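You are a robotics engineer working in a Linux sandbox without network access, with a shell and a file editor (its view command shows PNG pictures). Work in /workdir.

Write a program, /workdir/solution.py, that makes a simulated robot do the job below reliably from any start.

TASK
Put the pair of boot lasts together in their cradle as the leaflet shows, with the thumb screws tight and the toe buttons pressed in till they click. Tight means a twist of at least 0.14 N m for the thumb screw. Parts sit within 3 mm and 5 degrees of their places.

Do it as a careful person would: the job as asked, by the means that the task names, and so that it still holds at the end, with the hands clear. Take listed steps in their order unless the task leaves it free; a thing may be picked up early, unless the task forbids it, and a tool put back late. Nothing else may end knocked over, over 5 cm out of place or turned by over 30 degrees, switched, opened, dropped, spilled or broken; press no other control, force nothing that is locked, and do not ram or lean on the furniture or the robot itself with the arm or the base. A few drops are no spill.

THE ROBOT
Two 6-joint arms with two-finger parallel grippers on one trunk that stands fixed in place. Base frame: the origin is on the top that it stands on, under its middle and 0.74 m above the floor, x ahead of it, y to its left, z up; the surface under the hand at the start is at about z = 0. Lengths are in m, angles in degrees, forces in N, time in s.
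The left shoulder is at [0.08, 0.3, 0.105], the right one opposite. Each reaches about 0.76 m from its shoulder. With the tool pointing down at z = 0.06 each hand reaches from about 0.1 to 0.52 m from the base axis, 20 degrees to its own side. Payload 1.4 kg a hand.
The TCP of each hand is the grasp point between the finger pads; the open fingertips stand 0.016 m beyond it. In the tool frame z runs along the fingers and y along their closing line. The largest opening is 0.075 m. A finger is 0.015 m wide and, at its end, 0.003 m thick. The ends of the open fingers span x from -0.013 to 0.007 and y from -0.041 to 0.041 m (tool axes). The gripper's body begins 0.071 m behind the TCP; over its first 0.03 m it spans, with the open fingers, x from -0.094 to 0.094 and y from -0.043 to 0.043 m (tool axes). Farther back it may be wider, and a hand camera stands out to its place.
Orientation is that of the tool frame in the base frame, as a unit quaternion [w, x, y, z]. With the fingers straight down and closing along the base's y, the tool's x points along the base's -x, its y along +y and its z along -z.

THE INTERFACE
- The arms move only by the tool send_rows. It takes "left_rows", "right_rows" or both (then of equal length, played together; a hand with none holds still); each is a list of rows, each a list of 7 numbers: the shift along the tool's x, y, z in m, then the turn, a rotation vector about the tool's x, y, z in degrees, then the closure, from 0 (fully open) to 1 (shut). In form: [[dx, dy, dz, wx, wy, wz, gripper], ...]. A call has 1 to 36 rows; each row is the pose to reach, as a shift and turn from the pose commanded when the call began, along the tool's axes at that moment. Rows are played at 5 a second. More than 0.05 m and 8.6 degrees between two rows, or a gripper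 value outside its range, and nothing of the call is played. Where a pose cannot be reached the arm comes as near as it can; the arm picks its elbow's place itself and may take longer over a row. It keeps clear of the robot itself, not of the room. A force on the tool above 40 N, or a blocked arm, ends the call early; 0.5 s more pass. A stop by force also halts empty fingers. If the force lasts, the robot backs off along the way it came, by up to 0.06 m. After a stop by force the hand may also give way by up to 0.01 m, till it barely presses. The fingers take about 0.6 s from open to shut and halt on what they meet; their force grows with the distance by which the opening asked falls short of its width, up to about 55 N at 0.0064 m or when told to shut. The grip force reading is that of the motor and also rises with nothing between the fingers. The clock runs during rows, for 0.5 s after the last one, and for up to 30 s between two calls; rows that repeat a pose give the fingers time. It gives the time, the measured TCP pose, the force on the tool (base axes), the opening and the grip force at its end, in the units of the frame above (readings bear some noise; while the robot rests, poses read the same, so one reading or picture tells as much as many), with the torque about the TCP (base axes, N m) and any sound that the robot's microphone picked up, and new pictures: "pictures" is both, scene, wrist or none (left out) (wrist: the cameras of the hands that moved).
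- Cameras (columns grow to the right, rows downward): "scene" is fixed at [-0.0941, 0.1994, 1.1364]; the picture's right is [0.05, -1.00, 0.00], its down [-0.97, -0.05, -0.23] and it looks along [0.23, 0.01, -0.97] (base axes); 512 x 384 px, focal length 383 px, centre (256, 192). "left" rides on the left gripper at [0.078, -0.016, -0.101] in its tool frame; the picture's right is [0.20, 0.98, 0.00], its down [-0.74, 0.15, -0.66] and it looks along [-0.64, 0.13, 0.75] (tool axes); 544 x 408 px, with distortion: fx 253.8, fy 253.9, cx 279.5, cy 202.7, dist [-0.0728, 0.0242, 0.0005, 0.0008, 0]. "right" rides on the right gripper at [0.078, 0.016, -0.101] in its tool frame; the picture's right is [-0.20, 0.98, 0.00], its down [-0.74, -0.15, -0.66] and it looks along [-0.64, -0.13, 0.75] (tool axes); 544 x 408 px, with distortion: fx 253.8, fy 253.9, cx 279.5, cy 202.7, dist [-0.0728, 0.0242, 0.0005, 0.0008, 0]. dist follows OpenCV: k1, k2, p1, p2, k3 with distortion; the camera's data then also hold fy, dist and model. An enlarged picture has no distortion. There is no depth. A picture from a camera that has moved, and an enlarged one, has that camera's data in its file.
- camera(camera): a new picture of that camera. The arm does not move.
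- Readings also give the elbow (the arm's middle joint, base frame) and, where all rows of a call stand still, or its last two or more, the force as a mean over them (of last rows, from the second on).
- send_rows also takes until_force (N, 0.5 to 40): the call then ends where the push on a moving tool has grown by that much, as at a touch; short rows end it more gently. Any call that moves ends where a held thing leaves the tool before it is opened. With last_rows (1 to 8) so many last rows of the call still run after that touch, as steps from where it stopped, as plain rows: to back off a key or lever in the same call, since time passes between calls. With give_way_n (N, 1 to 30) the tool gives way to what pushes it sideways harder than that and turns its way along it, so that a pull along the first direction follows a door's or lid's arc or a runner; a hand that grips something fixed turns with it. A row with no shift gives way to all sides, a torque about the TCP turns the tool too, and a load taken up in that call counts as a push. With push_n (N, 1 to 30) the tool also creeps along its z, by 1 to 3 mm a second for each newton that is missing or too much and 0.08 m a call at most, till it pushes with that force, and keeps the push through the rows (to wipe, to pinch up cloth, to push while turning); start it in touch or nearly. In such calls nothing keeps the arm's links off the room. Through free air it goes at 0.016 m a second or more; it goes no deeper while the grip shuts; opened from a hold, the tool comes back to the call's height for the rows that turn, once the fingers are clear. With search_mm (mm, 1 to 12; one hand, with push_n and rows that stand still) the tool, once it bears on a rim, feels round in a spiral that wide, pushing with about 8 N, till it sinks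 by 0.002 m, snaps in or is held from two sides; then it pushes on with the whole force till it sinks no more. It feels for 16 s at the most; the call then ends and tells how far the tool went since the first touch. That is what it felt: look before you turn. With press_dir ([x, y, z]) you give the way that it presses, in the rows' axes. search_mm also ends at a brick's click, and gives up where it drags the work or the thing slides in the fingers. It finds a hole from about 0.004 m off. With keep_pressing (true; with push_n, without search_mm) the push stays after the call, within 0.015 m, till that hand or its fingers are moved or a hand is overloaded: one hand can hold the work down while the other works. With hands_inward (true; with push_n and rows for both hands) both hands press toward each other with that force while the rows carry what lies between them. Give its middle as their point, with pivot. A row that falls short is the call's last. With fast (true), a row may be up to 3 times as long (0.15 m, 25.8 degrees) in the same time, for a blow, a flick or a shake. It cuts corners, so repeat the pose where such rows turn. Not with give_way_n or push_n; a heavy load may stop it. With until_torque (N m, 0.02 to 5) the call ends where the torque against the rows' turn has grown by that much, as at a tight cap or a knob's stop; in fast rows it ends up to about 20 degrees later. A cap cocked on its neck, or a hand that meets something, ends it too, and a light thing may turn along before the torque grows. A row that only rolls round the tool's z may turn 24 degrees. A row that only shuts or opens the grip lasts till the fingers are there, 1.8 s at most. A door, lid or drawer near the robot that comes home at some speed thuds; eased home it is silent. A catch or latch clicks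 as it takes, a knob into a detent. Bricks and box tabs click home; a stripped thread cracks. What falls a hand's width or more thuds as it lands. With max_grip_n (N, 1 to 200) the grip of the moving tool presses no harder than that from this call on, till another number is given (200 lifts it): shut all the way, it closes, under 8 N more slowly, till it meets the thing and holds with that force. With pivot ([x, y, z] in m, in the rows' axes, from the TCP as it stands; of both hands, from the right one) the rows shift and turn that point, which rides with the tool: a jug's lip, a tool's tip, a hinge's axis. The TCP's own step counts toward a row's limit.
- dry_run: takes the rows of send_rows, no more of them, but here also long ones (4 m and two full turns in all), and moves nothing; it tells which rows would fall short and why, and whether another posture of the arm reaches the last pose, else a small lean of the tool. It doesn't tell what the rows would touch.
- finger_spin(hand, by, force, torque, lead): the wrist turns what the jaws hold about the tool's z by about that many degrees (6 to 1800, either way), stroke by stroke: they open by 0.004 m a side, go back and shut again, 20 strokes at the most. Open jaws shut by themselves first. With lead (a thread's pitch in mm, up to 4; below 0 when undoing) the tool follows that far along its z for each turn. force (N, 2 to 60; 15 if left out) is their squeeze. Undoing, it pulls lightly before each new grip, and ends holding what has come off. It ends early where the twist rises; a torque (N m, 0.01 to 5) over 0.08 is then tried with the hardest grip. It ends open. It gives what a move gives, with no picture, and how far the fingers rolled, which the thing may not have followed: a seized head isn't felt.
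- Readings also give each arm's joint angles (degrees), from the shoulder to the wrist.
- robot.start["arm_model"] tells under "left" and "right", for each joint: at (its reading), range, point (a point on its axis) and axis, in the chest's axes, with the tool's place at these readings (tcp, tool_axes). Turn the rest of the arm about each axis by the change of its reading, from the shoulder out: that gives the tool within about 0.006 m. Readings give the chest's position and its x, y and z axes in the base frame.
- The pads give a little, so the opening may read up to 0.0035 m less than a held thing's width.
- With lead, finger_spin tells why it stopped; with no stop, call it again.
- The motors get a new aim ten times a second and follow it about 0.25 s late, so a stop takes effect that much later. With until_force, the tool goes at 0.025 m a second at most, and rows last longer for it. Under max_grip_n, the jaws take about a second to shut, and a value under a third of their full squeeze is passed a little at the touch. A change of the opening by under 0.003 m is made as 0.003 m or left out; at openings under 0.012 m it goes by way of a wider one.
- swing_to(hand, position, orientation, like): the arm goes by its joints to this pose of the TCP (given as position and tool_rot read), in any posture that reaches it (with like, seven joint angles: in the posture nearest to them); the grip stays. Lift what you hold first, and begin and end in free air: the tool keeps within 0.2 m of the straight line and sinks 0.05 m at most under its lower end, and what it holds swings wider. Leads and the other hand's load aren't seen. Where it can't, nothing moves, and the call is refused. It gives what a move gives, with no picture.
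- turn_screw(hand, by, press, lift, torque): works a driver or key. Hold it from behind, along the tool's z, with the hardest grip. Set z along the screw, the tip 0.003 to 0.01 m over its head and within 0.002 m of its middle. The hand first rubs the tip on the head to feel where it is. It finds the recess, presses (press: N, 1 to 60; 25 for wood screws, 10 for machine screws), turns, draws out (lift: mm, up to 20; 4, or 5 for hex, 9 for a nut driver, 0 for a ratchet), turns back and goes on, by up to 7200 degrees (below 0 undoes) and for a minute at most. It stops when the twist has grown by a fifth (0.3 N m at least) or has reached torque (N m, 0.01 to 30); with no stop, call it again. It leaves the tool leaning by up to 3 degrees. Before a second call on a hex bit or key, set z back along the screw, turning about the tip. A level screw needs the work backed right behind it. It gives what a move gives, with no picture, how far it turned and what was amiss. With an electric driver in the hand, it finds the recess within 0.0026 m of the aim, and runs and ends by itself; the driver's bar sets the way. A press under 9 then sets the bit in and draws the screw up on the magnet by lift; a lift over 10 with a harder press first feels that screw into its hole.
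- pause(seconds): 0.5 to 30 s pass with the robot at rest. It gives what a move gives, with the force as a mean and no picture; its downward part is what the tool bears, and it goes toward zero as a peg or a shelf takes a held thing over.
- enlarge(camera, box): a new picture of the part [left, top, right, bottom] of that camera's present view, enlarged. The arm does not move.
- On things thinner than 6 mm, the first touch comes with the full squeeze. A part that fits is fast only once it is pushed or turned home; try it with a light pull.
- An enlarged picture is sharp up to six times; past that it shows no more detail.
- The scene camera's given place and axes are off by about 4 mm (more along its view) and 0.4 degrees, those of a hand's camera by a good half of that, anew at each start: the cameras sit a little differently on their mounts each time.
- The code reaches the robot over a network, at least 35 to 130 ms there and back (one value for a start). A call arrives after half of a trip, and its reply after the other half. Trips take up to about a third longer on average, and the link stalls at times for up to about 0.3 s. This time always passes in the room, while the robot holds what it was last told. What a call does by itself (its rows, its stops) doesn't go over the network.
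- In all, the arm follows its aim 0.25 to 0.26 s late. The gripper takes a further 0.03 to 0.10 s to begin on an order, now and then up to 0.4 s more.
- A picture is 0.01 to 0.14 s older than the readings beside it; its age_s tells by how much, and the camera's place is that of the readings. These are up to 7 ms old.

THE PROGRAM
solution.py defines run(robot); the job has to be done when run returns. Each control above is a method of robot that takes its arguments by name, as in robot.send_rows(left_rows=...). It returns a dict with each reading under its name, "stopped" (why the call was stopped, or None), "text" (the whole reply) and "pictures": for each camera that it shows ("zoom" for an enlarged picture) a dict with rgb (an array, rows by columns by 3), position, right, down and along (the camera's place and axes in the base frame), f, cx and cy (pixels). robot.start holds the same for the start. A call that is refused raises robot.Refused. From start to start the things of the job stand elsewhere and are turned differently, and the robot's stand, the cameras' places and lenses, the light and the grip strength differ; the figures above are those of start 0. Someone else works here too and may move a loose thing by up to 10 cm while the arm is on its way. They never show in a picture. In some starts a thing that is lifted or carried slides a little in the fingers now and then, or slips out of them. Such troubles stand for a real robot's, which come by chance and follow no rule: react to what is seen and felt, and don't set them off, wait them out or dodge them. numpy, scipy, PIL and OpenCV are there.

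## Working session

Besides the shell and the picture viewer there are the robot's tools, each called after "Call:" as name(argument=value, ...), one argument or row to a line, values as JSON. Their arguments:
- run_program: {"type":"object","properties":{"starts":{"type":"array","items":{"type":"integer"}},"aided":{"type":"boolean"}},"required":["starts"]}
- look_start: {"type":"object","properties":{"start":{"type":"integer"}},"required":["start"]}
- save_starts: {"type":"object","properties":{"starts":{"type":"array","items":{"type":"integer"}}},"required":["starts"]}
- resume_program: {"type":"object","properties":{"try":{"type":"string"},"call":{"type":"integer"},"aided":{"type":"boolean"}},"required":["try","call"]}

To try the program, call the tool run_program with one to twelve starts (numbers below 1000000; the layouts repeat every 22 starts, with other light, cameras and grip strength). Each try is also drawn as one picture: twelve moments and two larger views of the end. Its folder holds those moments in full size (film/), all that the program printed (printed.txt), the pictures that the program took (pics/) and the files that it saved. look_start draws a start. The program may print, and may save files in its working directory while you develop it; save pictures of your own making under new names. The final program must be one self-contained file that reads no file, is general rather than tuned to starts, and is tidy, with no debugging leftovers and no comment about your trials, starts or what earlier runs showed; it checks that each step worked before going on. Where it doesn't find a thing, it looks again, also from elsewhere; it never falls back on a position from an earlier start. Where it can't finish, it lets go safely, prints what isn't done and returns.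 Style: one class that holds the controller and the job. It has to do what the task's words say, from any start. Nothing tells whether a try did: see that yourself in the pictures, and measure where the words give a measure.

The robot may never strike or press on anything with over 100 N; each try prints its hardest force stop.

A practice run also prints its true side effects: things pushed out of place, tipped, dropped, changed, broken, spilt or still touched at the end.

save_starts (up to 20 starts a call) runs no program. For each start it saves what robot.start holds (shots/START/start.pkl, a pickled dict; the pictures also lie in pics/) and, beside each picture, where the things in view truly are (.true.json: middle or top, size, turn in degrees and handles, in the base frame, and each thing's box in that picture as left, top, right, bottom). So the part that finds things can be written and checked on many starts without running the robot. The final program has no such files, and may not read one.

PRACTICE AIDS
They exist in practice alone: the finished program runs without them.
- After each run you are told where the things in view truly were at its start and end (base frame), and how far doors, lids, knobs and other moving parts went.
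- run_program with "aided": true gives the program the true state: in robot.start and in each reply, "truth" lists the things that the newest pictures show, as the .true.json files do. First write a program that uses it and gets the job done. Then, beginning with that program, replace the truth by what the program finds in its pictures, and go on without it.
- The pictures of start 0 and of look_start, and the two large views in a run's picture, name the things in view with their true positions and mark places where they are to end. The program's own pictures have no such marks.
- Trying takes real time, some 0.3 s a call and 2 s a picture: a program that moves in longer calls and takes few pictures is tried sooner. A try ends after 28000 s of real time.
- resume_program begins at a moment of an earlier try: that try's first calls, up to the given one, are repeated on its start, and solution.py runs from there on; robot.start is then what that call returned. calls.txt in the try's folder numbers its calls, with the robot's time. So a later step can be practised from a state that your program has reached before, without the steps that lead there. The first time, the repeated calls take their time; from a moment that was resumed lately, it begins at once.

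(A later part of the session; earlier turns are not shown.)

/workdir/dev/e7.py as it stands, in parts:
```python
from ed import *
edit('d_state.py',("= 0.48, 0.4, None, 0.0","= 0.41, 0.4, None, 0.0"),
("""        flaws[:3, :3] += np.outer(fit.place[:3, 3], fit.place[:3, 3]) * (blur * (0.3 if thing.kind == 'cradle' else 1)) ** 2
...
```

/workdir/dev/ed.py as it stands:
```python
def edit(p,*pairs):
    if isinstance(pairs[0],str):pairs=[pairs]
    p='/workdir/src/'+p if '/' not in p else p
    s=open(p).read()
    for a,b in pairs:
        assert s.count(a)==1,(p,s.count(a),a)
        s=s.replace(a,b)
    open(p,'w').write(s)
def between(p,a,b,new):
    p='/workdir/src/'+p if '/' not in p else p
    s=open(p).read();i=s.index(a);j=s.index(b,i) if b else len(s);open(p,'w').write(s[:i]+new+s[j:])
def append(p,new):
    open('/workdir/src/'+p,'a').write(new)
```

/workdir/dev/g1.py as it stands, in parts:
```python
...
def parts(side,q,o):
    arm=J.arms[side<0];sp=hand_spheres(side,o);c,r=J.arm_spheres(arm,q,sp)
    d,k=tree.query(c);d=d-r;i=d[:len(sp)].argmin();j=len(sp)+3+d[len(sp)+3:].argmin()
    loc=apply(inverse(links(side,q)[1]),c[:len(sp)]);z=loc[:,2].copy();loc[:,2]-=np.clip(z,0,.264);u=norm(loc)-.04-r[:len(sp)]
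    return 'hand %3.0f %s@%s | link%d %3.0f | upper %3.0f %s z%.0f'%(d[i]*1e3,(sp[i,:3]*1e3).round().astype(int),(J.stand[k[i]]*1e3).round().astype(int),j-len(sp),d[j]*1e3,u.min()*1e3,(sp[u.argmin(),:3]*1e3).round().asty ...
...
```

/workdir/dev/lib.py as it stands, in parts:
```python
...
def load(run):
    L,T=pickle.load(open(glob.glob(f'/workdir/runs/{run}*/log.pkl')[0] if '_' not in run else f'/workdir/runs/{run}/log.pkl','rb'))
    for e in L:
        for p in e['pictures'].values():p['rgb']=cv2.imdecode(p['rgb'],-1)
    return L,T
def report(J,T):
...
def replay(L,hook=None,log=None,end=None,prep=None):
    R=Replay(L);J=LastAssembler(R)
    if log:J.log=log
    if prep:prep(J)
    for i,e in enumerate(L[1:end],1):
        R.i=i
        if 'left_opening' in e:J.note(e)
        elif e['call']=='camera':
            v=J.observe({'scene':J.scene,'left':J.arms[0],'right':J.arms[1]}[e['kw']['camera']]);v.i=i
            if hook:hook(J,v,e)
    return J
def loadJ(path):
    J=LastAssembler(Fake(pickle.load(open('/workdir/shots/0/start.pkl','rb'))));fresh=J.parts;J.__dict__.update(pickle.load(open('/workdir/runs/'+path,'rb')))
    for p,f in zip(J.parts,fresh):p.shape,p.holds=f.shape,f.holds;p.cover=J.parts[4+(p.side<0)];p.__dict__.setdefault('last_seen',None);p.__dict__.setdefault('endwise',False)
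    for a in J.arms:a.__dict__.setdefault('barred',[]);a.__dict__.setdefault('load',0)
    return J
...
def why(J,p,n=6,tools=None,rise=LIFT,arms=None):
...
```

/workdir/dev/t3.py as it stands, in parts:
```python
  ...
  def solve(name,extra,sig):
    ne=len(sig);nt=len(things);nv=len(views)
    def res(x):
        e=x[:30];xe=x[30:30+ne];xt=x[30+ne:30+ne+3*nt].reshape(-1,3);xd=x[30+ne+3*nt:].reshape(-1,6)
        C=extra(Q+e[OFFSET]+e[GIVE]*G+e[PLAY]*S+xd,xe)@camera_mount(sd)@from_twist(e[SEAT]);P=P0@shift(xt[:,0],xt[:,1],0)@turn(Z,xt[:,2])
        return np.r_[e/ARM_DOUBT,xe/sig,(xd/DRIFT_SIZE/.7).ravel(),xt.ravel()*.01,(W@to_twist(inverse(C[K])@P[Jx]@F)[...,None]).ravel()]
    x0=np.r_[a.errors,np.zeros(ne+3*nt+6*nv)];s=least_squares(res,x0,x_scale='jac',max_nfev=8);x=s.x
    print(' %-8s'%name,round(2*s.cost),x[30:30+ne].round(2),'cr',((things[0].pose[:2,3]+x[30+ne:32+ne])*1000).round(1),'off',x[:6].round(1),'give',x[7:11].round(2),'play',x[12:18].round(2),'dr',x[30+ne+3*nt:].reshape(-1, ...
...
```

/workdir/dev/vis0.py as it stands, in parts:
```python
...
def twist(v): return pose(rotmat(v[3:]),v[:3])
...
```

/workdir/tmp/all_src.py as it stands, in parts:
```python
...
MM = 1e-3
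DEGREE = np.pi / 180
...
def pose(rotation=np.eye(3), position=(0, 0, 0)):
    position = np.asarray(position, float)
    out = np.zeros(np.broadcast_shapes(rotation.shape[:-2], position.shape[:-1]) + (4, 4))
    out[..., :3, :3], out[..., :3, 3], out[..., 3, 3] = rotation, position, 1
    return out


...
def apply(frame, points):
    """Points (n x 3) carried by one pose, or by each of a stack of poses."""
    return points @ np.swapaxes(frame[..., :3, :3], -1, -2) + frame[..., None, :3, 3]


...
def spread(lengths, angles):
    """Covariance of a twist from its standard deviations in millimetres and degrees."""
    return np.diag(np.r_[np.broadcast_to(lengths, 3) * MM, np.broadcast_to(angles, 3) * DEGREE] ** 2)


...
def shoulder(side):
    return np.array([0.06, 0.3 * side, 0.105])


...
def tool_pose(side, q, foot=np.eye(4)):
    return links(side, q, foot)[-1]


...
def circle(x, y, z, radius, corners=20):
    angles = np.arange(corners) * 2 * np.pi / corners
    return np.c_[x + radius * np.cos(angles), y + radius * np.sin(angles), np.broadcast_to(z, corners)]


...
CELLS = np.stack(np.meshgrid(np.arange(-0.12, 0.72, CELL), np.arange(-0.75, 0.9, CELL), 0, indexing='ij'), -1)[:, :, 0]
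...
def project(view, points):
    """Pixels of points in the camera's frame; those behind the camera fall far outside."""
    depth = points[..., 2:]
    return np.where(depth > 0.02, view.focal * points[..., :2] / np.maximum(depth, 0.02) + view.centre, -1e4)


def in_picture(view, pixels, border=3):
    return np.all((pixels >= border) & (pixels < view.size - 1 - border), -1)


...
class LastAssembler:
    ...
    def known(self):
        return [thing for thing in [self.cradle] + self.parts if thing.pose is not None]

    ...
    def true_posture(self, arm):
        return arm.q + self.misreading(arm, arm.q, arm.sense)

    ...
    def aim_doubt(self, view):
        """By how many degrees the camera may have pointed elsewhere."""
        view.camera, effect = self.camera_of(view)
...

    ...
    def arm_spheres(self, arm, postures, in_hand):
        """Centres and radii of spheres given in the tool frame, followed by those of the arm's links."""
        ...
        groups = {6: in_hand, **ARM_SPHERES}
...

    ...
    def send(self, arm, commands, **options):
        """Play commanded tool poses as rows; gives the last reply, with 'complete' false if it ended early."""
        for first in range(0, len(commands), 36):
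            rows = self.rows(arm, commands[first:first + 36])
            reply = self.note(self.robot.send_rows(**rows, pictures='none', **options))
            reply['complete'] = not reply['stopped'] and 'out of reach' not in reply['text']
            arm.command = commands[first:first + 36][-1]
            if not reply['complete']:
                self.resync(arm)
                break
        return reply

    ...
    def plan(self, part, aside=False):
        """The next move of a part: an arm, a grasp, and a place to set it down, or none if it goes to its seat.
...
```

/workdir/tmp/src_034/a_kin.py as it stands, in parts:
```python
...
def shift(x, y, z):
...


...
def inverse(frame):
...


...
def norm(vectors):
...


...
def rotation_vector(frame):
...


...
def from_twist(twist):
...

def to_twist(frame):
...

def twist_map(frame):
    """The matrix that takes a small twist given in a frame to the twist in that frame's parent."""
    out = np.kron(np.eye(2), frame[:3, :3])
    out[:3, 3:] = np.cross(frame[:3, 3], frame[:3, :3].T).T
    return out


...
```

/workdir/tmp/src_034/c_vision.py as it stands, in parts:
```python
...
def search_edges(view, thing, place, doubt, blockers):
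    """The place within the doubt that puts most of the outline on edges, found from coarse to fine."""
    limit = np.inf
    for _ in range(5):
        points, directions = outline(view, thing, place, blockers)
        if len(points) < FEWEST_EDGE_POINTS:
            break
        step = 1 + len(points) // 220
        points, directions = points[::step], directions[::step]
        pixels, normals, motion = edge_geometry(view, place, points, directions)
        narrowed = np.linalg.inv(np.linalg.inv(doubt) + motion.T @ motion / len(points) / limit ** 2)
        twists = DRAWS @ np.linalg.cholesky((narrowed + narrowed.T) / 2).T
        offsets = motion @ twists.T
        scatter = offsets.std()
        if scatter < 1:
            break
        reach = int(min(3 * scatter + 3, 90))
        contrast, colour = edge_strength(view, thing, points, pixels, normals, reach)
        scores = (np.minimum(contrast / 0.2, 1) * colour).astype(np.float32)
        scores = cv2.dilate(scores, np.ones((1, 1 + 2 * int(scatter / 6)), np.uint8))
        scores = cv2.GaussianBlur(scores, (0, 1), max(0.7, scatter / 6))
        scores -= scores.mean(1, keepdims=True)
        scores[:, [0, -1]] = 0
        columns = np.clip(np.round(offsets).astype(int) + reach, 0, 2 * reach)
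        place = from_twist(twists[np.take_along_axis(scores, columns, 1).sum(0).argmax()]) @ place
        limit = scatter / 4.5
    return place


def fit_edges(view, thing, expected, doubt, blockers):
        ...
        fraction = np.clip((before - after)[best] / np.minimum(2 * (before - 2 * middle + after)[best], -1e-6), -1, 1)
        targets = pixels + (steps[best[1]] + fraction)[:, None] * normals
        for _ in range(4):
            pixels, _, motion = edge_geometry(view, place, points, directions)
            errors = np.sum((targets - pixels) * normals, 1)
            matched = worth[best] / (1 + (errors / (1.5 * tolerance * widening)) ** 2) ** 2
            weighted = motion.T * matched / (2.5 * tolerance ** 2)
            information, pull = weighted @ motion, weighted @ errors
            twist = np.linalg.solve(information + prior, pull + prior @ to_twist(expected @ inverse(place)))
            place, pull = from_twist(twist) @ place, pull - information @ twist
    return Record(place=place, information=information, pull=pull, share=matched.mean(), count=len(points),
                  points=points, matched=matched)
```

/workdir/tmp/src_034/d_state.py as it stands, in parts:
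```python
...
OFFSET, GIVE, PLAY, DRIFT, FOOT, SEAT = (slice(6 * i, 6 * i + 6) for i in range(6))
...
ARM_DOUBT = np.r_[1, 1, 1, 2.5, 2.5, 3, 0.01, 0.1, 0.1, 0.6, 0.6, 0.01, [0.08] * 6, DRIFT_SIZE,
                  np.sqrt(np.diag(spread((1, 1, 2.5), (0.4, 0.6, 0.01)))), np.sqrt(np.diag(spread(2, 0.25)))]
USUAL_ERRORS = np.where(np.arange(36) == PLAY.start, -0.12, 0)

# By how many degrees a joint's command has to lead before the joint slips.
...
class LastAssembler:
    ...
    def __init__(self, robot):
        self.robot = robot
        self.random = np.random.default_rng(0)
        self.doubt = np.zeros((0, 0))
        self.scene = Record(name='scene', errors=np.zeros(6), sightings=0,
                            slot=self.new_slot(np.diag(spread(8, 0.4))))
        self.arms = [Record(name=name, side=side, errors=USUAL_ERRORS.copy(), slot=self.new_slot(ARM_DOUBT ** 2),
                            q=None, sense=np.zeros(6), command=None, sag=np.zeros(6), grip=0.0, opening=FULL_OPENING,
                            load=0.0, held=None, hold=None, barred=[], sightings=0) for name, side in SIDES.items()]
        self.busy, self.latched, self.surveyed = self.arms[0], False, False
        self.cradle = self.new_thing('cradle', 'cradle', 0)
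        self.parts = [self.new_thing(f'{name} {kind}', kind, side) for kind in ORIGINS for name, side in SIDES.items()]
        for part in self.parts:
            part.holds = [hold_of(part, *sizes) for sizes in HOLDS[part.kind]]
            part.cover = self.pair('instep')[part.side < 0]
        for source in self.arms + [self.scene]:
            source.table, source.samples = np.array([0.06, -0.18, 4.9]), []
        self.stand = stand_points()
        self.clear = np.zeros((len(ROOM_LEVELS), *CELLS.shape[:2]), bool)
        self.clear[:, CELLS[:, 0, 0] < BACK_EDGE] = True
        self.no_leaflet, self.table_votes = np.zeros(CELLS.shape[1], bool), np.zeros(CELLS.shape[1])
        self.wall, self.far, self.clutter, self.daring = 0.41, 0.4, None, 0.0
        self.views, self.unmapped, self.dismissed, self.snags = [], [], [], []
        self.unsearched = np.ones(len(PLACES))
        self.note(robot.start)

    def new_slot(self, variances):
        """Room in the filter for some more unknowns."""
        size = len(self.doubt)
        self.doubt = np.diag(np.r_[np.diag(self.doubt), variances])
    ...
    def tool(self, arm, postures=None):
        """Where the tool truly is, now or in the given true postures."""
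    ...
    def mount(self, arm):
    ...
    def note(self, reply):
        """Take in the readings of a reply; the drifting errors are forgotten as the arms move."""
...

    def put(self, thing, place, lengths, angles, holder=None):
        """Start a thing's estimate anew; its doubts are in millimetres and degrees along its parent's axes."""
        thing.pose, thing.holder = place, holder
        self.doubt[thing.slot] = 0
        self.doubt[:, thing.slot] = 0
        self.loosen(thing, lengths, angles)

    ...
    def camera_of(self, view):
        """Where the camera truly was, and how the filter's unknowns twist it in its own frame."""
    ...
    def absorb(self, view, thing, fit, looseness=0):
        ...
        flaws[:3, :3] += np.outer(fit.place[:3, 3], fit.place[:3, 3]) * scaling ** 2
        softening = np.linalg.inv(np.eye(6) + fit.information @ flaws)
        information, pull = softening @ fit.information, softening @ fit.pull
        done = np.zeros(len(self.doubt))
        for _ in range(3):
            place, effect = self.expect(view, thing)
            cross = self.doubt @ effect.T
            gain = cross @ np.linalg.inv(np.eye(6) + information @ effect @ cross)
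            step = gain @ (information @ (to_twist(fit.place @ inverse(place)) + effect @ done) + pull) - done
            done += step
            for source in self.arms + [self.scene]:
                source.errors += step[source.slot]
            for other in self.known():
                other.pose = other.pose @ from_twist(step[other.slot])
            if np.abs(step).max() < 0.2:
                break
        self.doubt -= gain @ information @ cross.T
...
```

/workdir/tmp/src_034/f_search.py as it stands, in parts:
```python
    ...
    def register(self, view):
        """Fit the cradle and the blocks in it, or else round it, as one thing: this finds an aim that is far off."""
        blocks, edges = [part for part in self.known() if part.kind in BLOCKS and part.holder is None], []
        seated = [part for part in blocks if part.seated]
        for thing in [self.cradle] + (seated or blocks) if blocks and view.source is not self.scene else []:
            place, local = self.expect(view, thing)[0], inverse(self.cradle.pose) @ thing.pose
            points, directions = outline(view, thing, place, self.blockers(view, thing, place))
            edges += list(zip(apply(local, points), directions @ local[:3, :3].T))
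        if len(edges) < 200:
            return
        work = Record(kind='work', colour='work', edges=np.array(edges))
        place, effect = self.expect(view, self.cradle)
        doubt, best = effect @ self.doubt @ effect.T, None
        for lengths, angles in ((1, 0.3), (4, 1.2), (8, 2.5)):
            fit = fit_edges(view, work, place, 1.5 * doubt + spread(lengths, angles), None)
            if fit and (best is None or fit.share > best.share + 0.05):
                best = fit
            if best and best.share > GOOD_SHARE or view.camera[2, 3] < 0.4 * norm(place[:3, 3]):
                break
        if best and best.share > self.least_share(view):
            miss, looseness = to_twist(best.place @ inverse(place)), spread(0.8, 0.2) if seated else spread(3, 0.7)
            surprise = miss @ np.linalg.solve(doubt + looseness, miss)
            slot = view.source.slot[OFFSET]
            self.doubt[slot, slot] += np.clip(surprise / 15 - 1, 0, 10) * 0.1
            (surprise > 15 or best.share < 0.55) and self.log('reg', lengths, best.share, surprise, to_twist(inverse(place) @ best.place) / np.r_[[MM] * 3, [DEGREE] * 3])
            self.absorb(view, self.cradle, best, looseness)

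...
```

```bash
cd /workdir/dev; cat > e.py <<'EOF'
from ed import *
edit('a_kin.py',('''def twist_map(frame):''','''def screw_sweep(spin):
    """The matrix that takes the linear part of a screw motion with this rotation vector to its whole shift."""
    angle, cross = norm(spin) + 1e-6, np.cross(np.eye(3), spin)
    return np.eye(3) + (1 - np.cos(angle)) / angle ** 2 * cross + (angle - np.sin(angle)) / angle ** 3 * cross @ cross


def from_screw(twist):
    """The pose that a twist reaches as a screw motion; unlike from_twist this is exact for turns about far axes."""
    return from_twist(np.r_[screw_sweep(twist[3:]) @ twist[:3], twist[3:]])


def to_screw(frame):
    spin = rotation_vector(frame)
    return np.r_[np.linalg.solve(screw_sweep(spin), frame[:3, 3]), spin]


def twist_map(frame):'''))
edit('c_vision.py',('place = from_twist(twists[np.take','place = from_screw(twists[np.take'),
 ('prior @ to_twist(expected','prior @ to_screw(expected'),
 ('place, pull = from_twist(twist) @ place','place, pull = from_screw(twist) @ place'))
edit('d_state.py',('(to_twist(fit.place @ inverse(place)) + effect','(to_screw(fit.place @ inverse(place)) + effect'))
edit('f_search.py',('miss, looseness = to_twist(best.place','miss, looseness = to_screw(best.place'))
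EOF
python3 e.py; cat t34.py; cat rp.py; cat t36.py t37.py
```

```text
from bz import *
print([len(h.grasps) for h in J0.parts[10].holds])
exec(open('rec.py').read().split('def fmt')[1].split('def attach')[0].join(['def fmt','']))
for f in sorted(glob.glob('/workdir/tmp/bz/*.pkl')):
    J,view,close,part,st,th=case(f)
    if st[0]!='lean_of':continue
    J.photograph=lambda a:view;J.zoom=lambda v,p:close;J.views=[];out=[]
    J.log=lambda *a:out.append(' '.join(map(fmt,a)))
    t=time.time();J.check_button(view.source,part)
    print(f[-20:-4],st[2][:9],part.seated,out[-1],th and th.get('tilt'),round(time.time()-t,1))
"replay of a logged run from a snapshot"
from lib import *
exec(open('/workdir/dev/rec.py').read())
class End(BaseException):pass
class Replay:
    class Refused(Exception):pass
    def __init__(s,L,i,end):s.L=L;s.i=i;s.end=end;s.start=L[0];s.log=L[:i+1];s.lines=[];s.base=0;s.time=0;s.loose=False
    def __getattr__(s,n):
        def f(**kw):
            s.i+=1
            if s.i>s.end or s.i>=len(s.L):raise End('end')
            e=s.L[s.i]
            if e['call']!=n:raise End('diverged at %d: %s vs %s'%(s.i,n,e['call']))
            s.log.append(e);return dict(e)
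        return f
def replay(run,i,end=99999,L=None):
    L=L or load(run)[0];R=Replay(L,i,end)
    J=restore(R,f'/workdir/runs/{run}/J_{i}.pkl');R.base=0;del J.absorb
    return J,R
def snaps(run):
    return {' '.join(l.split()[2:4]):int(l.split()[0]) for l in reversed(open(f'/workdir/runs/{run}/lines.txt').readlines()) if ' snap ' in l and ' t ' in l}
def truth_at(R,name):
    for e in R.L[R.i::-1]:
        for t in e.get('truth') or []:
            if t['name']==name:return t
from lib import *
from scipy.optimize import least_squares
CR={29:(.285,.13),30:(.335,.28),40:(.335,.38),36:(.335,.18),48:(.335,.28),23:(.335,.38),41:(.335,.08),17:(.335,.08)}
def data(s,src='left'):
    out,tr=pickle.load(open(f'/workdir/tmp/fits_034_start{s}.pkl','rb'));rows={}
    for o in out:
        if o['src']==src and o['name']=='cradle' and not o['work'] and o['share']>.6 and o['count']>120 and o['focal']<300:
            own=twist_map(o['place']);fl=own@spread(.3,.1)@own.T
            I=np.linalg.inv(np.eye(6)+o['info']@fl)@o['info'];w,V=np.linalg.eigh((I+I.T)/2)
            o['W']=(V*np.sqrt(w.clip(0))).T;rows[o['i']]=o
    return list(rows.values()),shift(*CR[s],0)
if __name__=='__main__':
  for s in map(int,sys.argv[1:]):
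    D,C=data(s);print('start',s,len(D))
    seen=[]
    for o in D:
        if o['count']<220 or any(np.abs(o['q']-q).max()<14 for q in seen):continue
        seen.append(o['q']);M=inverse(camera_mount(1));true=C@inverse(o['place'])@M;read=o['rep']@M
        print(o['i'],o['q'].round(),'dp',((true-read)[:3,3]*1000).round(1),'dr',(rotation_vector(true@inverse(read))/DEGREE).round(1),o['held'] or '')
from t36 import *
def cams(model,x,q,sense,side=1):
    d=x[:6]+x[6:12]*weight_torques(side,q)+x[12:18]*sense;c=x[18:24];S=shift(*shoulder(side));rot=S@from_twist(np.r_[0,0,0,c[3:]])@inverse(S)
    if model=='A':T=shift(*c[:3])@rot@tool_pose(side,q+d)
    elif model=='B':T=rot@tool_pose(side,posture(side,shift(*c[:3])@tool_pose(side,q))+d)
    elif model=='C':T=rot@tool_pose(side,q+d+ (posture(side,shift(*c[:3])@tool_pose(side,q))-q))
    return T@camera_mount(side)@from_twist(x[24:30])
sd=np.r_[1,1,1,2.5,2.5,3,0.01,0.1,0.1,0.6,0.6,0.01,[0.08]*6,.03,.03,.03,.4*DEGREE,.6*DEGREE,.01*DEGREE,[2*MM]*3,[.25*DEGREE]*3]
for s in map(int,sys.argv[1:]):
    D,C=data(s);q=np.array([posture(1,o['rep']@inverse(camera_mount(1))) for o in D]);se=np.array([o['sense'] for o in D]);W=np.array([o['W'] for o in D]);P=np.array([o['place'] for o in D])
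    L0=pickle.load(open(f'/workdir/runs/034_start{s}/log.pkl','rb'))[0][0];q0=np.delete(L0['left_joint angles'],2)
    for model in 'AB':
        def res(u):
            x=u*sd;r=to_twist(inverse(cams(model,x,q,se))@C@inverse(P));return np.r_[np.nan_to_num((W@r[...,None])).ravel()/2,u]
        r=least_squares(res,np.zeros(30),loss='soft_l1');x=r.x*sd
        T=cams(model,x,q0[None],np.zeros((1,6)))[0]@inverse(camera_mount(1)@from_twist(x[24:]))
        print(s,model,len(D),'cost %.0f'%r.cost,'off',x[:6].round(1),'c',(x[18:21]*1e3).round(1),(x[21:23]/DEGREE).round(2),'give',x[7:11].round(2),'tcp err at start',((T-tool_pose(1,q0))[:3,3]*1e3).round(1),flush=True)
```

```bash
cd /workdir/dev; export OMP_NUM_THREADS=1 OPENBLAS_NUM_THREADS=1; timeout 500 python3 t37.py 23 29 30 36 40; cat t35.py
```

```text
23 A 133 cost 128 off [0.4 0.8 0.4 2.4 1.6 1.8] c [11.8 -1.4 -2.4] [-0.12 -1.16] give [0.04 0.01 0.65 0.26] tcp err at start [-0.2 -0.6 -0.8]
"collect all fits of a run"
from rp import *
for run in sys.argv[1:]:
    L=load(run)[0];R=Replay(L,0,99999);J=LastAssembler(R);attach(J,R);out=[];t0=time.time()
    def absorb(view,thing,fit,*a):
        src=view.source;th=None
        out.append(dict(i=R.i,src=src.name,q=getattr(view,'q',None),sense=getattr(view,'sense',None),rep=view.reported,name=thing.name,work=bool(a),place=fit.place,info=fit.information,pull=fit.pull,share=fit.share,count=fit.count,focal=view.focal,
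           held=src is not J.scene and src.held and src.held.name,holder=thing.holder and thing.holder.name,seated=thing.seated,cam0=J.camera_of(view)[0],pose0=thing.pose))
        LastAssembler.absorb(J,view,thing,fit,*a);out[-1].update(cam=view.camera,pose=thing.pose,cradle=J.cradle.pose,errors=src.errors.copy())
    J.absorb=absorb
    try:J.work()
    except End as e:print(run,e)
    pickle.dump((out,[e.get('truth') for e in L]),open(f'/workdir/tmp/fits_{run}.pkl','wb'));print(run,len(out),R.i,len(L),time.time()-t0,flush=True)
numpy/linalg/_linalg.py:2431: RuntimeWarning: invalid value encountered in det
  r = _umath_linalg.det(a, signature=signature)
Traceback (most recent call last):
  File "/workdir/dev/t37.py", line 15, in <module>
    r=least_squares(res,np.zeros(30),loss='soft_l1');x=r.x*sd
  File "/workdir/dev/t37.py", line 14, in res
    x=u*sd;r=to_twist(inverse(cams(model,x,q,se))@C@inverse(P));return np.r_[np.nan_to_num((W@r[...,None])).ravel()/2,u]
             ~~~~~~~~^^^^^^^^^^^^^^^^^^^^^^^^^^^^^^^^^^^^^^^^^^
  File "/workdir/tmp/all_src.py", line 80, in to_twist
    return np.concatenate([frame[..., :3, 3], rotation_vector(frame)], -1)
                                              ~~~~~~~~~~~~~~~^^^^^^^
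  File "/workdir/tmp/all_src.py", line 63, in rotation_vector
    return Rotation.from_matrix(frame[..., :3, :3]).as_rotvec()
           ~~~~~~~~~~~~~~~~~~~~^^^^^^^^^^^^^^^^^^^^
  File "scipy/spatial/transform/_rotation.pyx", line 1159, in scipy.spatial.transform._rotation.Rotation.from_matrix
numpy.linalg.LinAlgError: SVD did not converge
```

```bash
cd /workdir/dev; export OMP_NUM_THREADS=1 OPENBLAS_NUM_THREADS=1; sed -i "s/for model in 'AB'/for model in 'A'/" t37.py; timeout 500 python3 t37.py 23 29 30 36 40
```

```text
23 A 133 cost 128 off [0.4 0.8 0.4 2.4 1.6 1.8] c [11.8 -1.4 -2.4] [-0.12 -1.16] give [0.04 0.01 0.65 0.26] tcp err at start [-0.2 -0.6 -0.8]
29 A 58 cost 67 off [-0.5  0.2 -0.5 -5.6 -1.9 -0. ] c [-23.5   3.3   3.9] [ 0.49 -0.92] give [0.03 0.13 0.51 1.49] tcp err at start [-0.4  0.7  2.3]
30 A 80 cost 99 off [ 0.4  0.6  0.2  4.5  1.6 -3. ] c [18.3 -3.5 -5. ] [ 0.1  -1.03] give [0.01 0.01 0.32 0.71] tcp err at start [-1.1  1.6  1.1]
36 A 66 cost 42 off [ 0.7  0.2  0.   3.5  1.8 -1.4] c [14.1 -2.1 -2.8] [ 0.22 -0.68] give [0.05 0.03 0.45 0.54] tcp err at start [-0.8  0.5  0.7]
40 A 82 cost 47 off [ 0.  -0.  -0.2 -3.1 -0.8  2.4] c [-13.4   3.5   0.9] [-0.11 -0.54] give [0.04 0.05 0.48 0.59] tcp err at start [-0.7 -0.9 -0.2]
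```

```bash
cd /workdir/dev; export OMP_NUM_THREADS=1 OPENBLAS_NUM_THREADS=1; cat > e.py <<'EOF'
from ed import *
edit('d_state.py',
('''                  np.sqrt(np.diag(spread((1, 1, 2.5), (0.4, 0.6, 0.01)))), np.sqrt(np.diag(spread(2, 0.25)))]
USUAL_ERRORS = np.where(np.arange(36) == PLAY.start, -0.12, 0)
''','''                  np.sqrt(np.diag(spread(30, (0.4, 0.4, 0.01)))), np.sqrt(np.diag(spread(2, 0.25)))]
USUAL_ERRORS = np.zeros(len(ARM_DOUBT))
USUAL_ERRORS[[GIVE.start + 3, GIVE.start + 4, PLAY.start, FOOT.start + 4]] = 0.4, 0.4, -0.12, -0.8 * DEGREE
'''),
('''        self.note(robot.start)

''','''        self.note(robot.start)
        for arm in self.arms:
            self.anchor(arm)

'''),
('''    def put(self, thing, place''','''    def anchor(self, arm):
        """Tell the filter that in the starting posture the tool is, within two millimetres, where it is read to be."""
        effect = (twist_map(self.mount(arm)) @ self.camera_of(Record(source=arm, q=arm.q, sense=arm.sense))[1])[:3]
        effect[:, arm.slot[SEAT]] = 0
        cross = self.doubt @ effect.T
        gain = cross @ np.linalg.inv(effect @ cross + np.eye(3) * (2 * MM) ** 2)
        arm.errors += gain[arm.slot] @ (inverse(self.tool(arm)) @ tool_pose(arm.side, arm.q))[:3, 3]
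        self.doubt -= gain @ cross.T

    def put(self, thing, place'''))
EOF
python3 e.py
cat > t38.py <<'EOF'
import sys,os
from lib import *
if os.environ.get('OLD'):
    exec(''.join(open(f).read() for f in sorted(glob.glob('/workdir/tmp/src_034/[a-w]_*.py'))))
for s in sys.argv[1:]:
    L,T=load(f'034_start{s}')
    end=next(i for i,e in enumerate(L) if i>10 and e['call']=='send_rows' and e.get('left_opening',0)>.03 or i>10 and e['call']=='send_rows' and e.get('right_opening',0)>.03)
    T0={}
    for e in L[:end]:
        for th in e.get('truth') or []:T0.setdefault((th['name'],tuple(np.round(th['centre'],2))),th)
    T0=list(T0.values());t0=time.time()
    J=replay(L,end=end)
    print(s,end,report(J,T0),'sight',[a.sightings for a in J.arms],'foot',[(a.errors[FOOT]*np.r_[[1e3]*3,[57.3]*3]).round(1) for a in J.arms],'scene',(J.scene.errors*np.r_[[1e3]*3,[57.3]*3]).round(1),round(time.time()-t0),flush=True)
EOF
(OLD=1 python3 t38.py 17 30 23 27 29 31 33 36 37 40 41 48 > ../tmp/o_old.txt 2>&1 &) ; timeout 560 python3 t38.py 17 30 23 27 29 31 33 36 37 40 41 48 > ../tmp/o_new.txt 2>&1; cat ../tmp/o_new.txt; echo; cut -c1-330 ../tmp/o_old.txt
```

```text
17 57 cradle [333.  81.  -0.] sd [1.7 1.6] wall 0.494; lf [-4  2  0] -0.9; lh [-4  0  0] -1.1; li [-4 -2  0] -0.8; rf [1 1 0] -0.7; rh [1 0 0] -0.7; ri [ 3 -1  0] -1.0; ls [-5  3  0] tilt 80/81; rs [ 2  2 -1] tilt 80/81; lt [-2  4  0] tilt 0/0; rt [-1  3  0] tilt 0/0; lb [-1 -6  0] tilt 89/90; rb [-2  3  0] tilt 89/90 sight [14, 0] foot [array([-3. ,  1.7, -1.9, -0.1, -0.9, -0. ]), array([ 0. ,  0. , -4.3, -0. , -0.8,  0. ])] scene [  7.4   1.2 -14.2   0.3  -0.5   0.5] 31
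30 61 cradle [336. 279.  -0.] sd [1.8 1.8] wall 0.686; lf [ 2 -3  0] 0.2; lh [ 3 -1  0] 0.5; li [ 4 -3  0] 0.2; rf [-1 -2  0] 0.1; rh [0 0 0] 0.9; ri [0 1 0] 0.6; ls [ 2 -2 -1] tilt 84/87; rs [ 0 -3 -1] tilt 88/89; lt [ 3 -1  0] tilt 1/0; rt [-1 -2  0] tilt 0/0; lb [ 4 -2  0] tilt 90/90; rb [ 2 -2  0] tilt 90/90 sight [11, 0] foot [array([18.3, -6.2, -5.6,  0.1, -1.1, -0. ]), array([ 0. ,  0. , -4.3, -0. , -0.8,  0. ])] scene [ 1.4 -1.6  1.8  0.   0.2  0. ] 25
23 53 cradle [334. 381.   0.] sd [1.9 1.9] wall 0.790; lf [-1  0  0] 0.1; lh [-1  1  0] 0.2; li [1 0 0] -0.1; rf [0 1 0] -0.4; rh [-1  2  0] -0.1; ri [1 3 0] -0.3; ls [-1 -1  1] tilt 6/8; right screw MISSING; lt [-1  1  0] tilt 0/0; rt [-1  0  0] tilt 1/0; lb [-1 -1  0] tilt 89/90; rb [-1  2  0] tilt 90/90 sight [10, 0] foot [array([10.6,  0.1, -2.2, -0.1, -1. , -0. ]), array([ 0. ,  0. , -4.3, -0. , -0.8,  0. ])] scene [ 3.3  0.1  6.8 -0.1  0.3 -0. ] 27
27 66 cradle [284. 330.  -0.] sd [1.6 1.6] wall 0.742; lf [-2  1  0] -0.1; lh [-1  0  0] 0.4; li [-1 -2  0] -0.3; rf [-1  1  0] 0.1; rh [0 1 0] -0.5; ri [0 2 0] -0.2; ls [-1  1 -1] tilt 92/95; rs [ 0  1 -1] tilt 80/81; lt [-1 -1  0] tilt 0/0; rt [-1  1  0] tilt 0/0; lb [-1  0  0] tilt 90/90; rb [0 0 0] tilt 90/90 sight [13, 2] foot [array([-0.3, -0.8, -0.4, -0. , -0.9,  0. ]), array([-7.1, -0.2,  0.6,  0. , -0.8, -0. ])] scene [ 0.1  3.3 -6.8 -0.1 -0.1 -0.1] 29
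29 42 cradle [286. 129.   0.] sd [1.7 1.7] wall 0.542; lf [ 1 -1  0] -0.2; lh [ 1 -2  0] -0.2; li [ 0 -3  0] 0.1; rf [1 0 0] -0.1; rh [ 0 -1  0] 0.1; ri [1 1 0] 0.5; ls [ 1 -1  2] tilt 90/89; rs [ 0 -1  1] tilt 82/81; lt [ 0 -1  0] tilt 0/0; rt [5 0 0] tilt 0/0; lb [ 0 -1  0] tilt 90/90; rb [1 0 0] tilt 90/90 sight [7, 0] foot [array([-22. ,   2.5,   2.8,   0.2,  -0.7,   0. ]), array([ 0. ,  0. , -4.3, -0. , -0.8,  0. ])] scene [-1.6 -4.1 -0.1  0.2 -0.2  0. ] 18
31 67 cradle [336.  32.  -0.] sd [1.6 1.7] wall 0.446; lf [1 1 0] 0.3; lh [2 1 0] 0.2; li [1 0 0] 0.1; rf [0 2 0] -0.1; rh [1 2 0] 0.1; ri [2 2 0] -0.3; ls [ 1  2 -1] tilt 79/81; right screw MISSING; lt [2 2 0] tilt 2/0; right thimble MISSING; lb [2 2 0] tilt 90/90; right button MISSING sight [11, 2] foot [array([ 6.4,  1.5, -2.1, -0. , -0.8,  0. ]), array([13.4, -1.7, -1.2,  0.1, -0.7,  0. ])] scene [0. 0. 0. 0. 0. 0.] 21
33 33 cradle [335. 280.   0.] sd [1.8 1.9] wall 0.694; lf [ 1 -1  0] 0.1; lh [ 0 -1  0] -0.2; li [ 0 -2  0] -0.4; rf [0 1 0] -0.5; rh [1 0 0] -0.4; ri [2 1 0] -0.6; ls [-1  2  0] tilt 80/81; rs [ 3  0 -1] tilt 81/81; lt [1 0 0] tilt 1/0; rt [1 1 0] tilt 1/0; lb [-1  0  0] tilt 92/90; rb [1 0 0] tilt 89/90 sight [6, 0] foot [array([-6.3, -0.3, -0.6,  0.1, -0.6, -0. ]), array([ 0. ,  0. , -4.3, -0. , -0.8,  0. ])] scene [ 5.4  0.5 -1.4 -0.1  0.3 -0.1] 13
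36 54 cradle [336. 179.   0.] sd [1.8 1.8] wall 0.590; lf [ 1 -2  0] 0.4; lh [ 2 -1  0] -0.4; li [ 2 -2  0] 0.4; rf [ 1 -2  0] 0.5; rh [ 0 -1  0] 0.1; ri [1 0 0] -0.1; ls [ 3 -1  0] tilt 81/81; rs [-1  0  0] tilt 81/81; lt [ 0 -2  0] tilt 1/0; rt [ 2 -2  0] tilt 0/0; lb [ 1 -2  0] tilt 90/90; rb [ 1 -2  0] tilt 90/90 sight [10, 0] foot [array([14.5, -3.9, -3.9,  0.1, -0.8, -0. ]), array([ 0. ,  0. , -4.3, -0. , -0.8,  0. ])] scene [-0.7 -3.  -4.8  0.2 -0.2  0.1] 23
37 100 cradle [285. 332.  -0.] sd [1.6 1.4] wall 0.742; lf [0 1 0] 0.3; lh [0 1 0] 0.0; li [1 0 0] 0.3; rf [-1  2  0] -0.1; rh [1 2 0] -0.2; ri MISSING; ls [ 0  1 -1] tilt 86/89; rs [ 1  2 -1] tilt 81/81; lt [-1  1  0] tilt 1/0; rt [-1  3  0] tilt 0/0; lb [0 2 0] tilt 90/90; rb [0 3 0] tilt 90/90 sight [14, 10] foot [array([ 3.9,  3.6, -3.1,  0.1, -1.2,  0. ]), array([-11.2,  -2.1,   3.2,  -0.3,  -1.3,  -0. ])] scene [-0.8 -1.2 -8.9  0.2 -0.1  0.2] 32
40 100 cradle [336. 381.  -0.] sd [1.6 1.4] wall 0.790; lf [2 1 0] 0.5; lh [2 0 0] 0.0; li [ 2 -1  0] -0.2; rf [1 1 0] -0.4; rh [1 1 0] 0.0; ri MISSING; ls [ 3  0 -1] tilt 80/81; rs [ 0  2 -1] tilt 81/81; lt [2 2 0] tilt 0/0; rt [2 0 0] tilt 0/0; lb [ 2 -1  0] tilt 89/90; rb [2 2 0] tilt 90/90 sight [13, 8] foot [array([-12.3,   4.5,  -0.3,  -0.1,  -0.7,  -0. ]), array([10.9, -0.9, -2.5, -0.3, -0.8,  0. ])] scene [ 1.1  2.6  6.2 -0.2  0.2  0.2] 23
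41 91 cradle [335.  78.  -0.] sd [1.3 1.3] wall 0.486; lf [ 1 -2  0] -0.2; lh [ 0 -2  0] -0.3; li [ 1 -3  0] 0.2; rf [-1 -1  0] 0.0; rh [-1 -1  0] 0.1; ri [0 1 0] 0.6; ls [ 0 -2 -1] tilt 88/89; rs [-1 -1  1] tilt 83/81; lt [0 0 0] tilt 0/0; rt [ 1 -2  0] tilt 1/0; lb [ 2 -2  0] tilt 90/90; rb [ 0 -2  0] tilt 90/90 sight [13, 10] foot [array([ 8.2, -4.6, -3.1,  0.2, -1.2, -0. ]), array([ 4.1, -3.9, -1.2, -0.1, -1. ,  0. ])] scene [-0.5 -1.1  1.5 -0.   0.  -0. ] 23
48 144 cradle [337. 280.  -0.] sd [1.6 1.5] wall 0.694; lf [0 1 0] -0.1; lh [ 1 -1  0] -0.4; li [-1 -2  0] 0.0; rf [3 2 0] -0.7; rh [3 0 0] -0.7; ri [5 0 0] -0.6; ls [5 1 1] tilt 82/81; rs [ 0  0 -1] tilt 95/97; lt [4 2 0] tilt 0/0; rt [1 0 0] tilt 1/0; lb [-1 -1  0] tilt 89/90; rb [ 3  0 -1] tilt 179/180 sight [19, 10] foot [array([-4.2,  6.9, -1.4,  0.1, -1.2, -0. ]), array([-4.4,  4.8, -0.8, -0.2, -1. , -0. ])] scene [  3.8  13.2 -19.1   0.   -0.1   0.2] 20

17 57 cradle [333.  81.  -0.] sd [1.7 1.6] wall 0.494; lf [-4  2  0] -0.9; lh [-4  0  0] -1.1; li [-4 -2  0] -0.8; rf [1 1 0] -0.7; rh [1 0 0] -0.7; ri [ 3 -1  0] -1.0; ls [-5  3  0] tilt 80/81; rs [ 2  2 -1] tilt 80/81; lt [-2  4  0] tilt 0/0; rt [-1  3  0] tilt 0/0; lb [-1 -6  0] tilt 89/90; rb [-2  3  0] tilt 89/90 sight [14,
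30 61 cradle [336. 279.  -0.] sd [1.8 1.8] wall 0.686; lf [ 2 -3  0] 0.2; lh [ 3 -1  0] 0.5; li [ 4 -3  0] 0.2; rf [-1 -2  0] 0.1; rh [0 0 0] 0.9; ri [0 1 0] 0.6; ls [ 2 -2 -1] tilt 84/87; rs [ 0 -3 -1] tilt 88/89; lt [ 3 -1  0] tilt 1/0; rt [-1 -2  0] tilt 0/0; lb [ 4 -2  0] tilt 90/90; rb [ 2 -2  0] tilt 90/90 sight [11, 0] fo
23 53 cradle [334. 381.   0.] sd [1.9 1.9] wall 0.790; lf [-1  0  0] 0.1; lh [-1  1  0] 0.2; li [1 0 0] -0.1; rf [0 1 0] -0.4; rh [-1  2  0] -0.1; ri [1 3 0] -0.3; ls [-1 -1  1] tilt 6/8; right screw MISSING; lt [-1  1  0] tilt 0/0; rt [-1  0  0] tilt 1/0; lb [-1 -1  0] tilt 89/90; rb [-1  2  0] tilt 90/90 sight [10, 0] foot [ar
27 66 cradle [284. 330.  -0.] sd [1.6 1.6] wall 0.742; lf [-2  1  0] -0.1; lh [-1  0  0] 0.4; li [-1 -2  0] -0.3; rf [-1  1  0] 0.1; rh [0 1 0] -0.5; ri [0 2 0] -0.2; ls [-1  1 -1] tilt 92/95; rs [ 0  1 -1] tilt 80/81; lt [-1 -1  0] tilt 0/0; rt [-1  1  0] tilt 0/0; lb [-1  0  0] tilt 90/90; rb [0 0 0] tilt 90/90 sight [13, 2] f
29 42 cradle [286. 129.   0.] sd [1.7 1.7] wall 0.542; lf [ 1 -1  0] -0.2; lh [ 1 -2  0] -0.2; li [ 0 -3  0] 0.1; rf [1 0 0] -0.1; rh [ 0 -1  0] 0.1; ri [1 1 0] 0.5; ls [ 1 -1  2] tilt 90/89; rs [ 0 -1  1] tilt 82/81; lt [ 0 -1  0] tilt 0/0; rt [5 0 0] tilt 0/0; lb [ 0 -1  0] tilt 90/90; rb [1 0 0] tilt 90/90 sight [7, 0] foot [
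31 67 cradle [336.  32.  -0.] sd [1.6 1.7] wall 0.446; lf [1 1 0] 0.3; lh [2 1 0] 0.2; li [1 0 0] 0.1; rf [0 2 0] -0.1; rh [1 2 0] 0.1; ri [2 2 0] -0.3; ls [ 1  2 -1] tilt 79/81; right screw MISSING; lt [2 2 0] tilt 2/0; right thimble MISSING; lb [2 2 0] tilt 90/90; right button MISSING sight [11, 2] foot [array([ 6.4,  1.5, -2.
33 33 cradle [335. 280.   0.] sd [1.8 1.9] wall 0.694; lf [ 1 -1  0] 0.1; lh [ 0 -1  0] -0.2; li [ 0 -2  0] -0.4; rf [0 1 0] -0.5; rh [1 0 0] -0.4; ri [2 1 0] -0.6; ls [-1  2  0] tilt 80/81; rs [ 3  0 -1] tilt 81/81; lt [1 0 0] tilt 1/0; rt [1 1 0] tilt 1/0; lb [-1  0  0] tilt 92/90; rb [1 0 0] tilt 89/90 sight [6, 0] foot [arra
36 54 cradle [336. 179.   0.] sd [1.8 1.8] wall 0.590; lf [ 1 -2  0] 0.4; lh [ 2 -1  0] -0.4; li [ 2 -2  0] 0.4; rf [ 1 -2  0] 0.5; rh [ 0 -1  0] 0.1; ri [1 0 0] -0.1; ls [ 3 -1  0] tilt 81/81; rs [-1  0  0] tilt 81/81; lt [ 0 -2  0] tilt 1/0; rt [ 2 -2  0] tilt 0/0; lb [ 1 -2  0] tilt 90/90; rb [ 1 -2  0] tilt 90/90 sight [10, 
37 100 cradle [285. 332.  -0.] sd [1.6 1.4] wall 0.742; lf [0 1 0] 0.3; lh [0 1 0] 0.0; li [1 0 0] 0.3; rf [-1  2  0] -0.1; rh [1 2 0] -0.2; ri MISSING; ls [ 0  1 -1] tilt 86/89; rs [ 1  2 -1] tilt 81/81; lt [-1  1  0] tilt 1/0; rt [-1  3  0] tilt 0/0; lb [0 2 0] tilt 90/90; rb [0 3 0] tilt 90/90 sight [14, 10] foot [array([ 3.9
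40 100 cradle [336. 381.  -0.] sd [1.6 1.4] wall 0.790; lf [2 1 0] 0.5; lh [2 0 0] 0.0; li [ 2 -1  0] -0.2; rf [1 1 0] -0.4; rh [1 1 0] 0.0; ri MISSING; ls [ 3  0 -1] tilt 80/81; rs [ 0  2 -1] tilt 81/81; lt [2 2 0] tilt 0/0; rt [2 0 0] tilt 0/0; lb [ 2 -1  0] tilt 89/90; rb [2 2 0] tilt 90/90 sight [13, 8] foot [array([-12.3,  
41 91 cradle [335.  78.  -0.] sd [1.3 1.3] wall 0.486; lf [ 1 -2  0] -0.2; lh [ 0 -2  0] -0.3; li [ 1 -3  0] 0.2; rf [-1 -1  0] 0.0; rh [-1 -1  0] 0.1; ri [0 1 0] 0.6; ls [ 0 -2 -1] tilt 88/89; rs [-1 -1  1] tilt 83/81; lt [0 0 0] tilt 0/0; rt [ 1 -2  0] tilt 1/0; lb [ 2 -2  0] tilt 90/90; rb [ 0 -2  0] tilt 90/90 sight [13, 10]
```

```bash
cd /workdir/dev; export OMP_NUM_THREADS=1 OPENBLAS_NUM_THREADS=1; cat > t39.py <<'EOF'
from lib import *
J=loadJ('034_start29/J_935.pkl');J.snags=[]
for a in J.arms:print(a.errors[:6].round(1),a.errors[FOOT].round(3));a.errors=USUAL_ERRORS.copy();a.barred=[]
p=J.parts[9];print(p.pose[:3,3],J.cradle.pose[:3,3]);d=np.array([.285,.13,0])-J.cradle.pose[:3,3]
for t in J.known():t.pose=shift(*d)@t.pose
p.pose=shift(-.015,.308,.038);J.clutter=None;J.daring=0
J.clear[:,(norm(CELLS[...,:2]-p.pose[:2,3])<.05)]=True
why(J,p,8)
m=J.plan(p);print(m and (m.arm.name,m.cost,m.leaving))
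EOF
python3 t39.py; ls ../runs/034_start29 | head -30
```

```text
[ 1.8  0.7 -0.7 -5.4 -2.1  0.1] [-0.004  0.003  0.001  0.006 -0.016 -0.   ]
[-2.   0.1  0.4  1.8  2.3  4. ] [ 0.003 -0.001 -0.003 -0.001 -0.017 -0.   ]
[0.009 0.317 0.038] [ 0.297  0.12  -0.   ]
l tilt 29 roll 0 [143.  -6. 141.  73.  78.  20.] spare [15.  9.  5.] slack -2.7 way 2 [ -4.  28. -34.  11.] at [  0. 268. 116.] vs [ 26. 280. 112.]
l tilt 22 roll 0 [155. -12. 140.  72.  82.  18.] spare [16.  8.  7.] slack -2.9 way 2 [  85.  -16. -108.   21.] at [ 27. 339. 219.] vs [ 48. 312. 141.]
l tilt 7 roll 0 [169. -28. 144.  71.  87.  19.] spare [4. 9. 8.] slack -3.0 way 0 [  85.  -16. -108.   21.] at [ 35. 355. 170.] vs [ 51. 328. 133.]
l tilt 14 roll 0 [157. -20. 142.  71.  84.  22.] spare [16.  9.  8.] slack -3.0 way 2 [ -1.  24. -20.   8.] at [ -3. 281. 110.] vs [ 22. 292. 113.]
l tilt 0 roll 0 [172. -36. 145.  70.  90.  22.] spare [1. 5. 5.] slack -3.1 way 0 [ -7.  30. -58.  14.] at [ -9. 276. 110.] vs [ 22. 292. 113.]
l tilt 22 roll 0 [155. -12. 140.  72.  82.  19.] spare [16.  8.  6.] slack -3.3 way 2 [  85.  -16. -108.   21.] at [ 29. 339. 220.] vs [ 48. 312. 141.]
l tilt 7 roll 0 [169. -28. 144.  70.  87.  19.] spare [4. 9. 8.] slack -3.3 way 0 [  85.  -16. -108.   21.] at [ 36. 356. 168.] vs [ 51. 328. 133.]
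l tilt 7 roll 0 [168. -27. 143.  70.  87.  18.] spare [5. 9. 8.] slack -3.3 way 0 [  85.  -16. -108.   21.] at [ 33. 354. 170.] vs [ 51. 328. 133.]
r tilt -67 roll 0 [ 99.  38.  97. -23.  98.   4.] spare [65. 64. 73.] slack -16.8 way 0 [  85.   16. -108.   21.] at [-31. 164.  10.] vs [ 24. 200.   3.]
r tilt -37 roll 0 [100.  64.  28.  53. 104.  21.] spare [ 8. 20. 15.] slack -17.6 way 1 [-74. -25. -86.  22.] at [  2. 276. 201.] vs [  8. 269. 200.]
r tilt -45 roll 0 [103.  57.  44.  43. 118.  34.] spare [24. 31. 28.] slack -17.7 way 0 link3 at [-10.  -9. 296.] vs [-45.  -6. 281.]
r tilt -59 roll 0 [99. 40. 88. -8. 97.  5.] spare [68. 73. 63.] slack -17.9 way 2 [-74. -25. -86.  22.] at [ 10. 262. 195.] vs [  8. 269. 200.]
r tilt -52 roll 0 [102.  45.  73.  13. 111.  18.] spare [53. 62. 46.] slack -18.3 way 2 [-74. -25. -86.  22.] at [  0. 268. 202.] vs [  8. 269. 200.]
r tilt -52 roll 0 [102.  46.  71.  13. 110.  18.] spare [51. 60. 44.] slack -18.4 way 2 [-74. -25. -86.  22.] at [  2. 274. 198.] vs [  8. 269. 200.]
r tilt -45 roll 0 [103.  58.  43.  43. 118.  34.] spare [23. 30. 27.] slack -18.4 way 0 [-74. -25. -86.  22.] at [ -2. 280. 162.] vs [  1. 288. 162.]
r tilt -59 roll 0 [99. 41. 88. -8. 97.  5.] spare [68. 73. 63.] slack -18.6 way 2 [-74. -25. -86.  22.] at [ 10. 264. 194.] vs [  8. 269. 200.]
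('left', np.float64(7.092540718336171), namespace(places=array([[[1.   , 0.   , 0.   , 0.384],
        [0.   , 1.   , 0.   , 0.402],
        [0.   , 0.   , 1.   , 0.038],
        [0.   , 0.   , 0.   , 1.   ]]]), rests=array([[[1.   , 0.   , 0.   , 0.384],
        [0.   , 1.   , 0.   , 0.402],
        [0.   , 0.   , 1.   , 0.038],
        [0.   , 0.   , 0.   , 1.   ]]]), costs=[0]))
J_127.pkl
J_159.pkl
J_193.pkl
J_228.pkl
J_265.pkl
J_322.pkl
J_448.pkl
J_592.pkl
J_674.pkl
J_711.pkl
J_819.pkl
J_904.pkl
J_935.pkl
calls.txt
film
film.png
lines.txt
log.pkl
pics
printed.txt
solution.py
```

Call:
look_start(
  start=7,
)

```text
time: 0.0
left_position: [0.3944, 0.2964, 0.1167]
left_tool_rot: [-0.018, 0.0, 1.0, -0.003]
left_wrist_force: [-0.2, -1.2, 0.7]
left_wrist_torque: [0.04, 0.02, -0.03]
left_opening: 0.0752
left_grip_force: 0.1
left_joint angles: [0.4, 25.8, 0.0, 75.1, 81.2, 89.7, 0.4]
left_elbow: [0.1951, 0.2992, 0.3431]
right_position: [0.3976, -0.2973, 0.1175]
right_tool_rot: [-0.017, -0.009, 1.0, 0.003]
right_wrist_force: [-0.5, -0.3, -0.8]
right_wrist_torque: [0.0, 0.01, 0.02]
right_opening: 0.0752
right_grip_force: 0.0
right_joint angles: [0.4, 26.6, 0.0, 73.7, 81.6, 89.7, -0.7]
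right_elbow: [0.1979, -0.2989, 0.341]
chest position: [-0.0001, -0.0002, 0.1049]
chest axes: [[1.0, 0.0, 0.0], [0.0, 1.0, 0.0], [0.0, 0.0, 1.0]]
pictures: runs/035_start7/pics/000_scene.png, runs/035_start7/pics/000_right.png, runs/035_start7/pics/000_left.png
```

View /workdir/runs/035_start7/pics/000_scene.png

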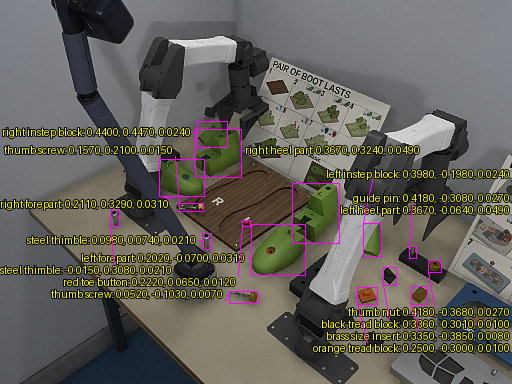

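```bash
cd /workdir/dev; export OMP_NUM_THREADS=1 OPENBLAS_NUM_THREADS=1; cat > t40.py <<'EOF'
from lib import *
ims=[]
for s in (29,40):
  L,T=load(f'034_start{s}')
  def hook(J,v,e):
    for arm in J.arms:
        if v.source is arm:continue
        if v.source is not J.scene and J.aim_doubt(v)>1:continue
        S=np.r_[np.column_stack(J.arm_spheres(arm,J.true_posture(arm),np.zeros((0,4)))),[(*shoulder(arm.side)[:2],z,0.043) for z in (0.05,0.1,0.15,0.19)]]
        C=apply(inverse(v.camera),S[:,:3]);U=project(v,C)
        if not in_picture(v,U[-3:],20).all():continue
        sc=2;im=cv2.resize((255*(v.rgb[...,::-1]/255.)**.6).astype(np.uint8),None,fx=sc,fy=sc,interpolation=cv2.INTER_CUBIC)
        for u,c,r in zip(U,C,S[:,3]):
            if c[2]>.05:cv2.circle(im,tuple(((u+.5)*sc).astype(int).tolist()),int(sc*v.focal*r/c[2]),(0,255,255),1)
        x,y=(U[-1]*sc).astype(int);x=np.clip(x,250,im.shape[1]-250);y=np.clip(y,280,im.shape[0]-280)
        ims.append(im[y-280:y+280,x-250:x+250])
  replay(L,hook,end=45 if s==29 else 100)
print(len(ims));ims=ims[:6];ims+=[ims[0]*0]*(-len(ims)%3)
cv2.imwrite('../tmp/m.png',np.vstack([np.hstack(ims[i:i+3]) for i in range(0,len(ims),3)]))
EOF
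python3 t40.py
```

```text
6
```

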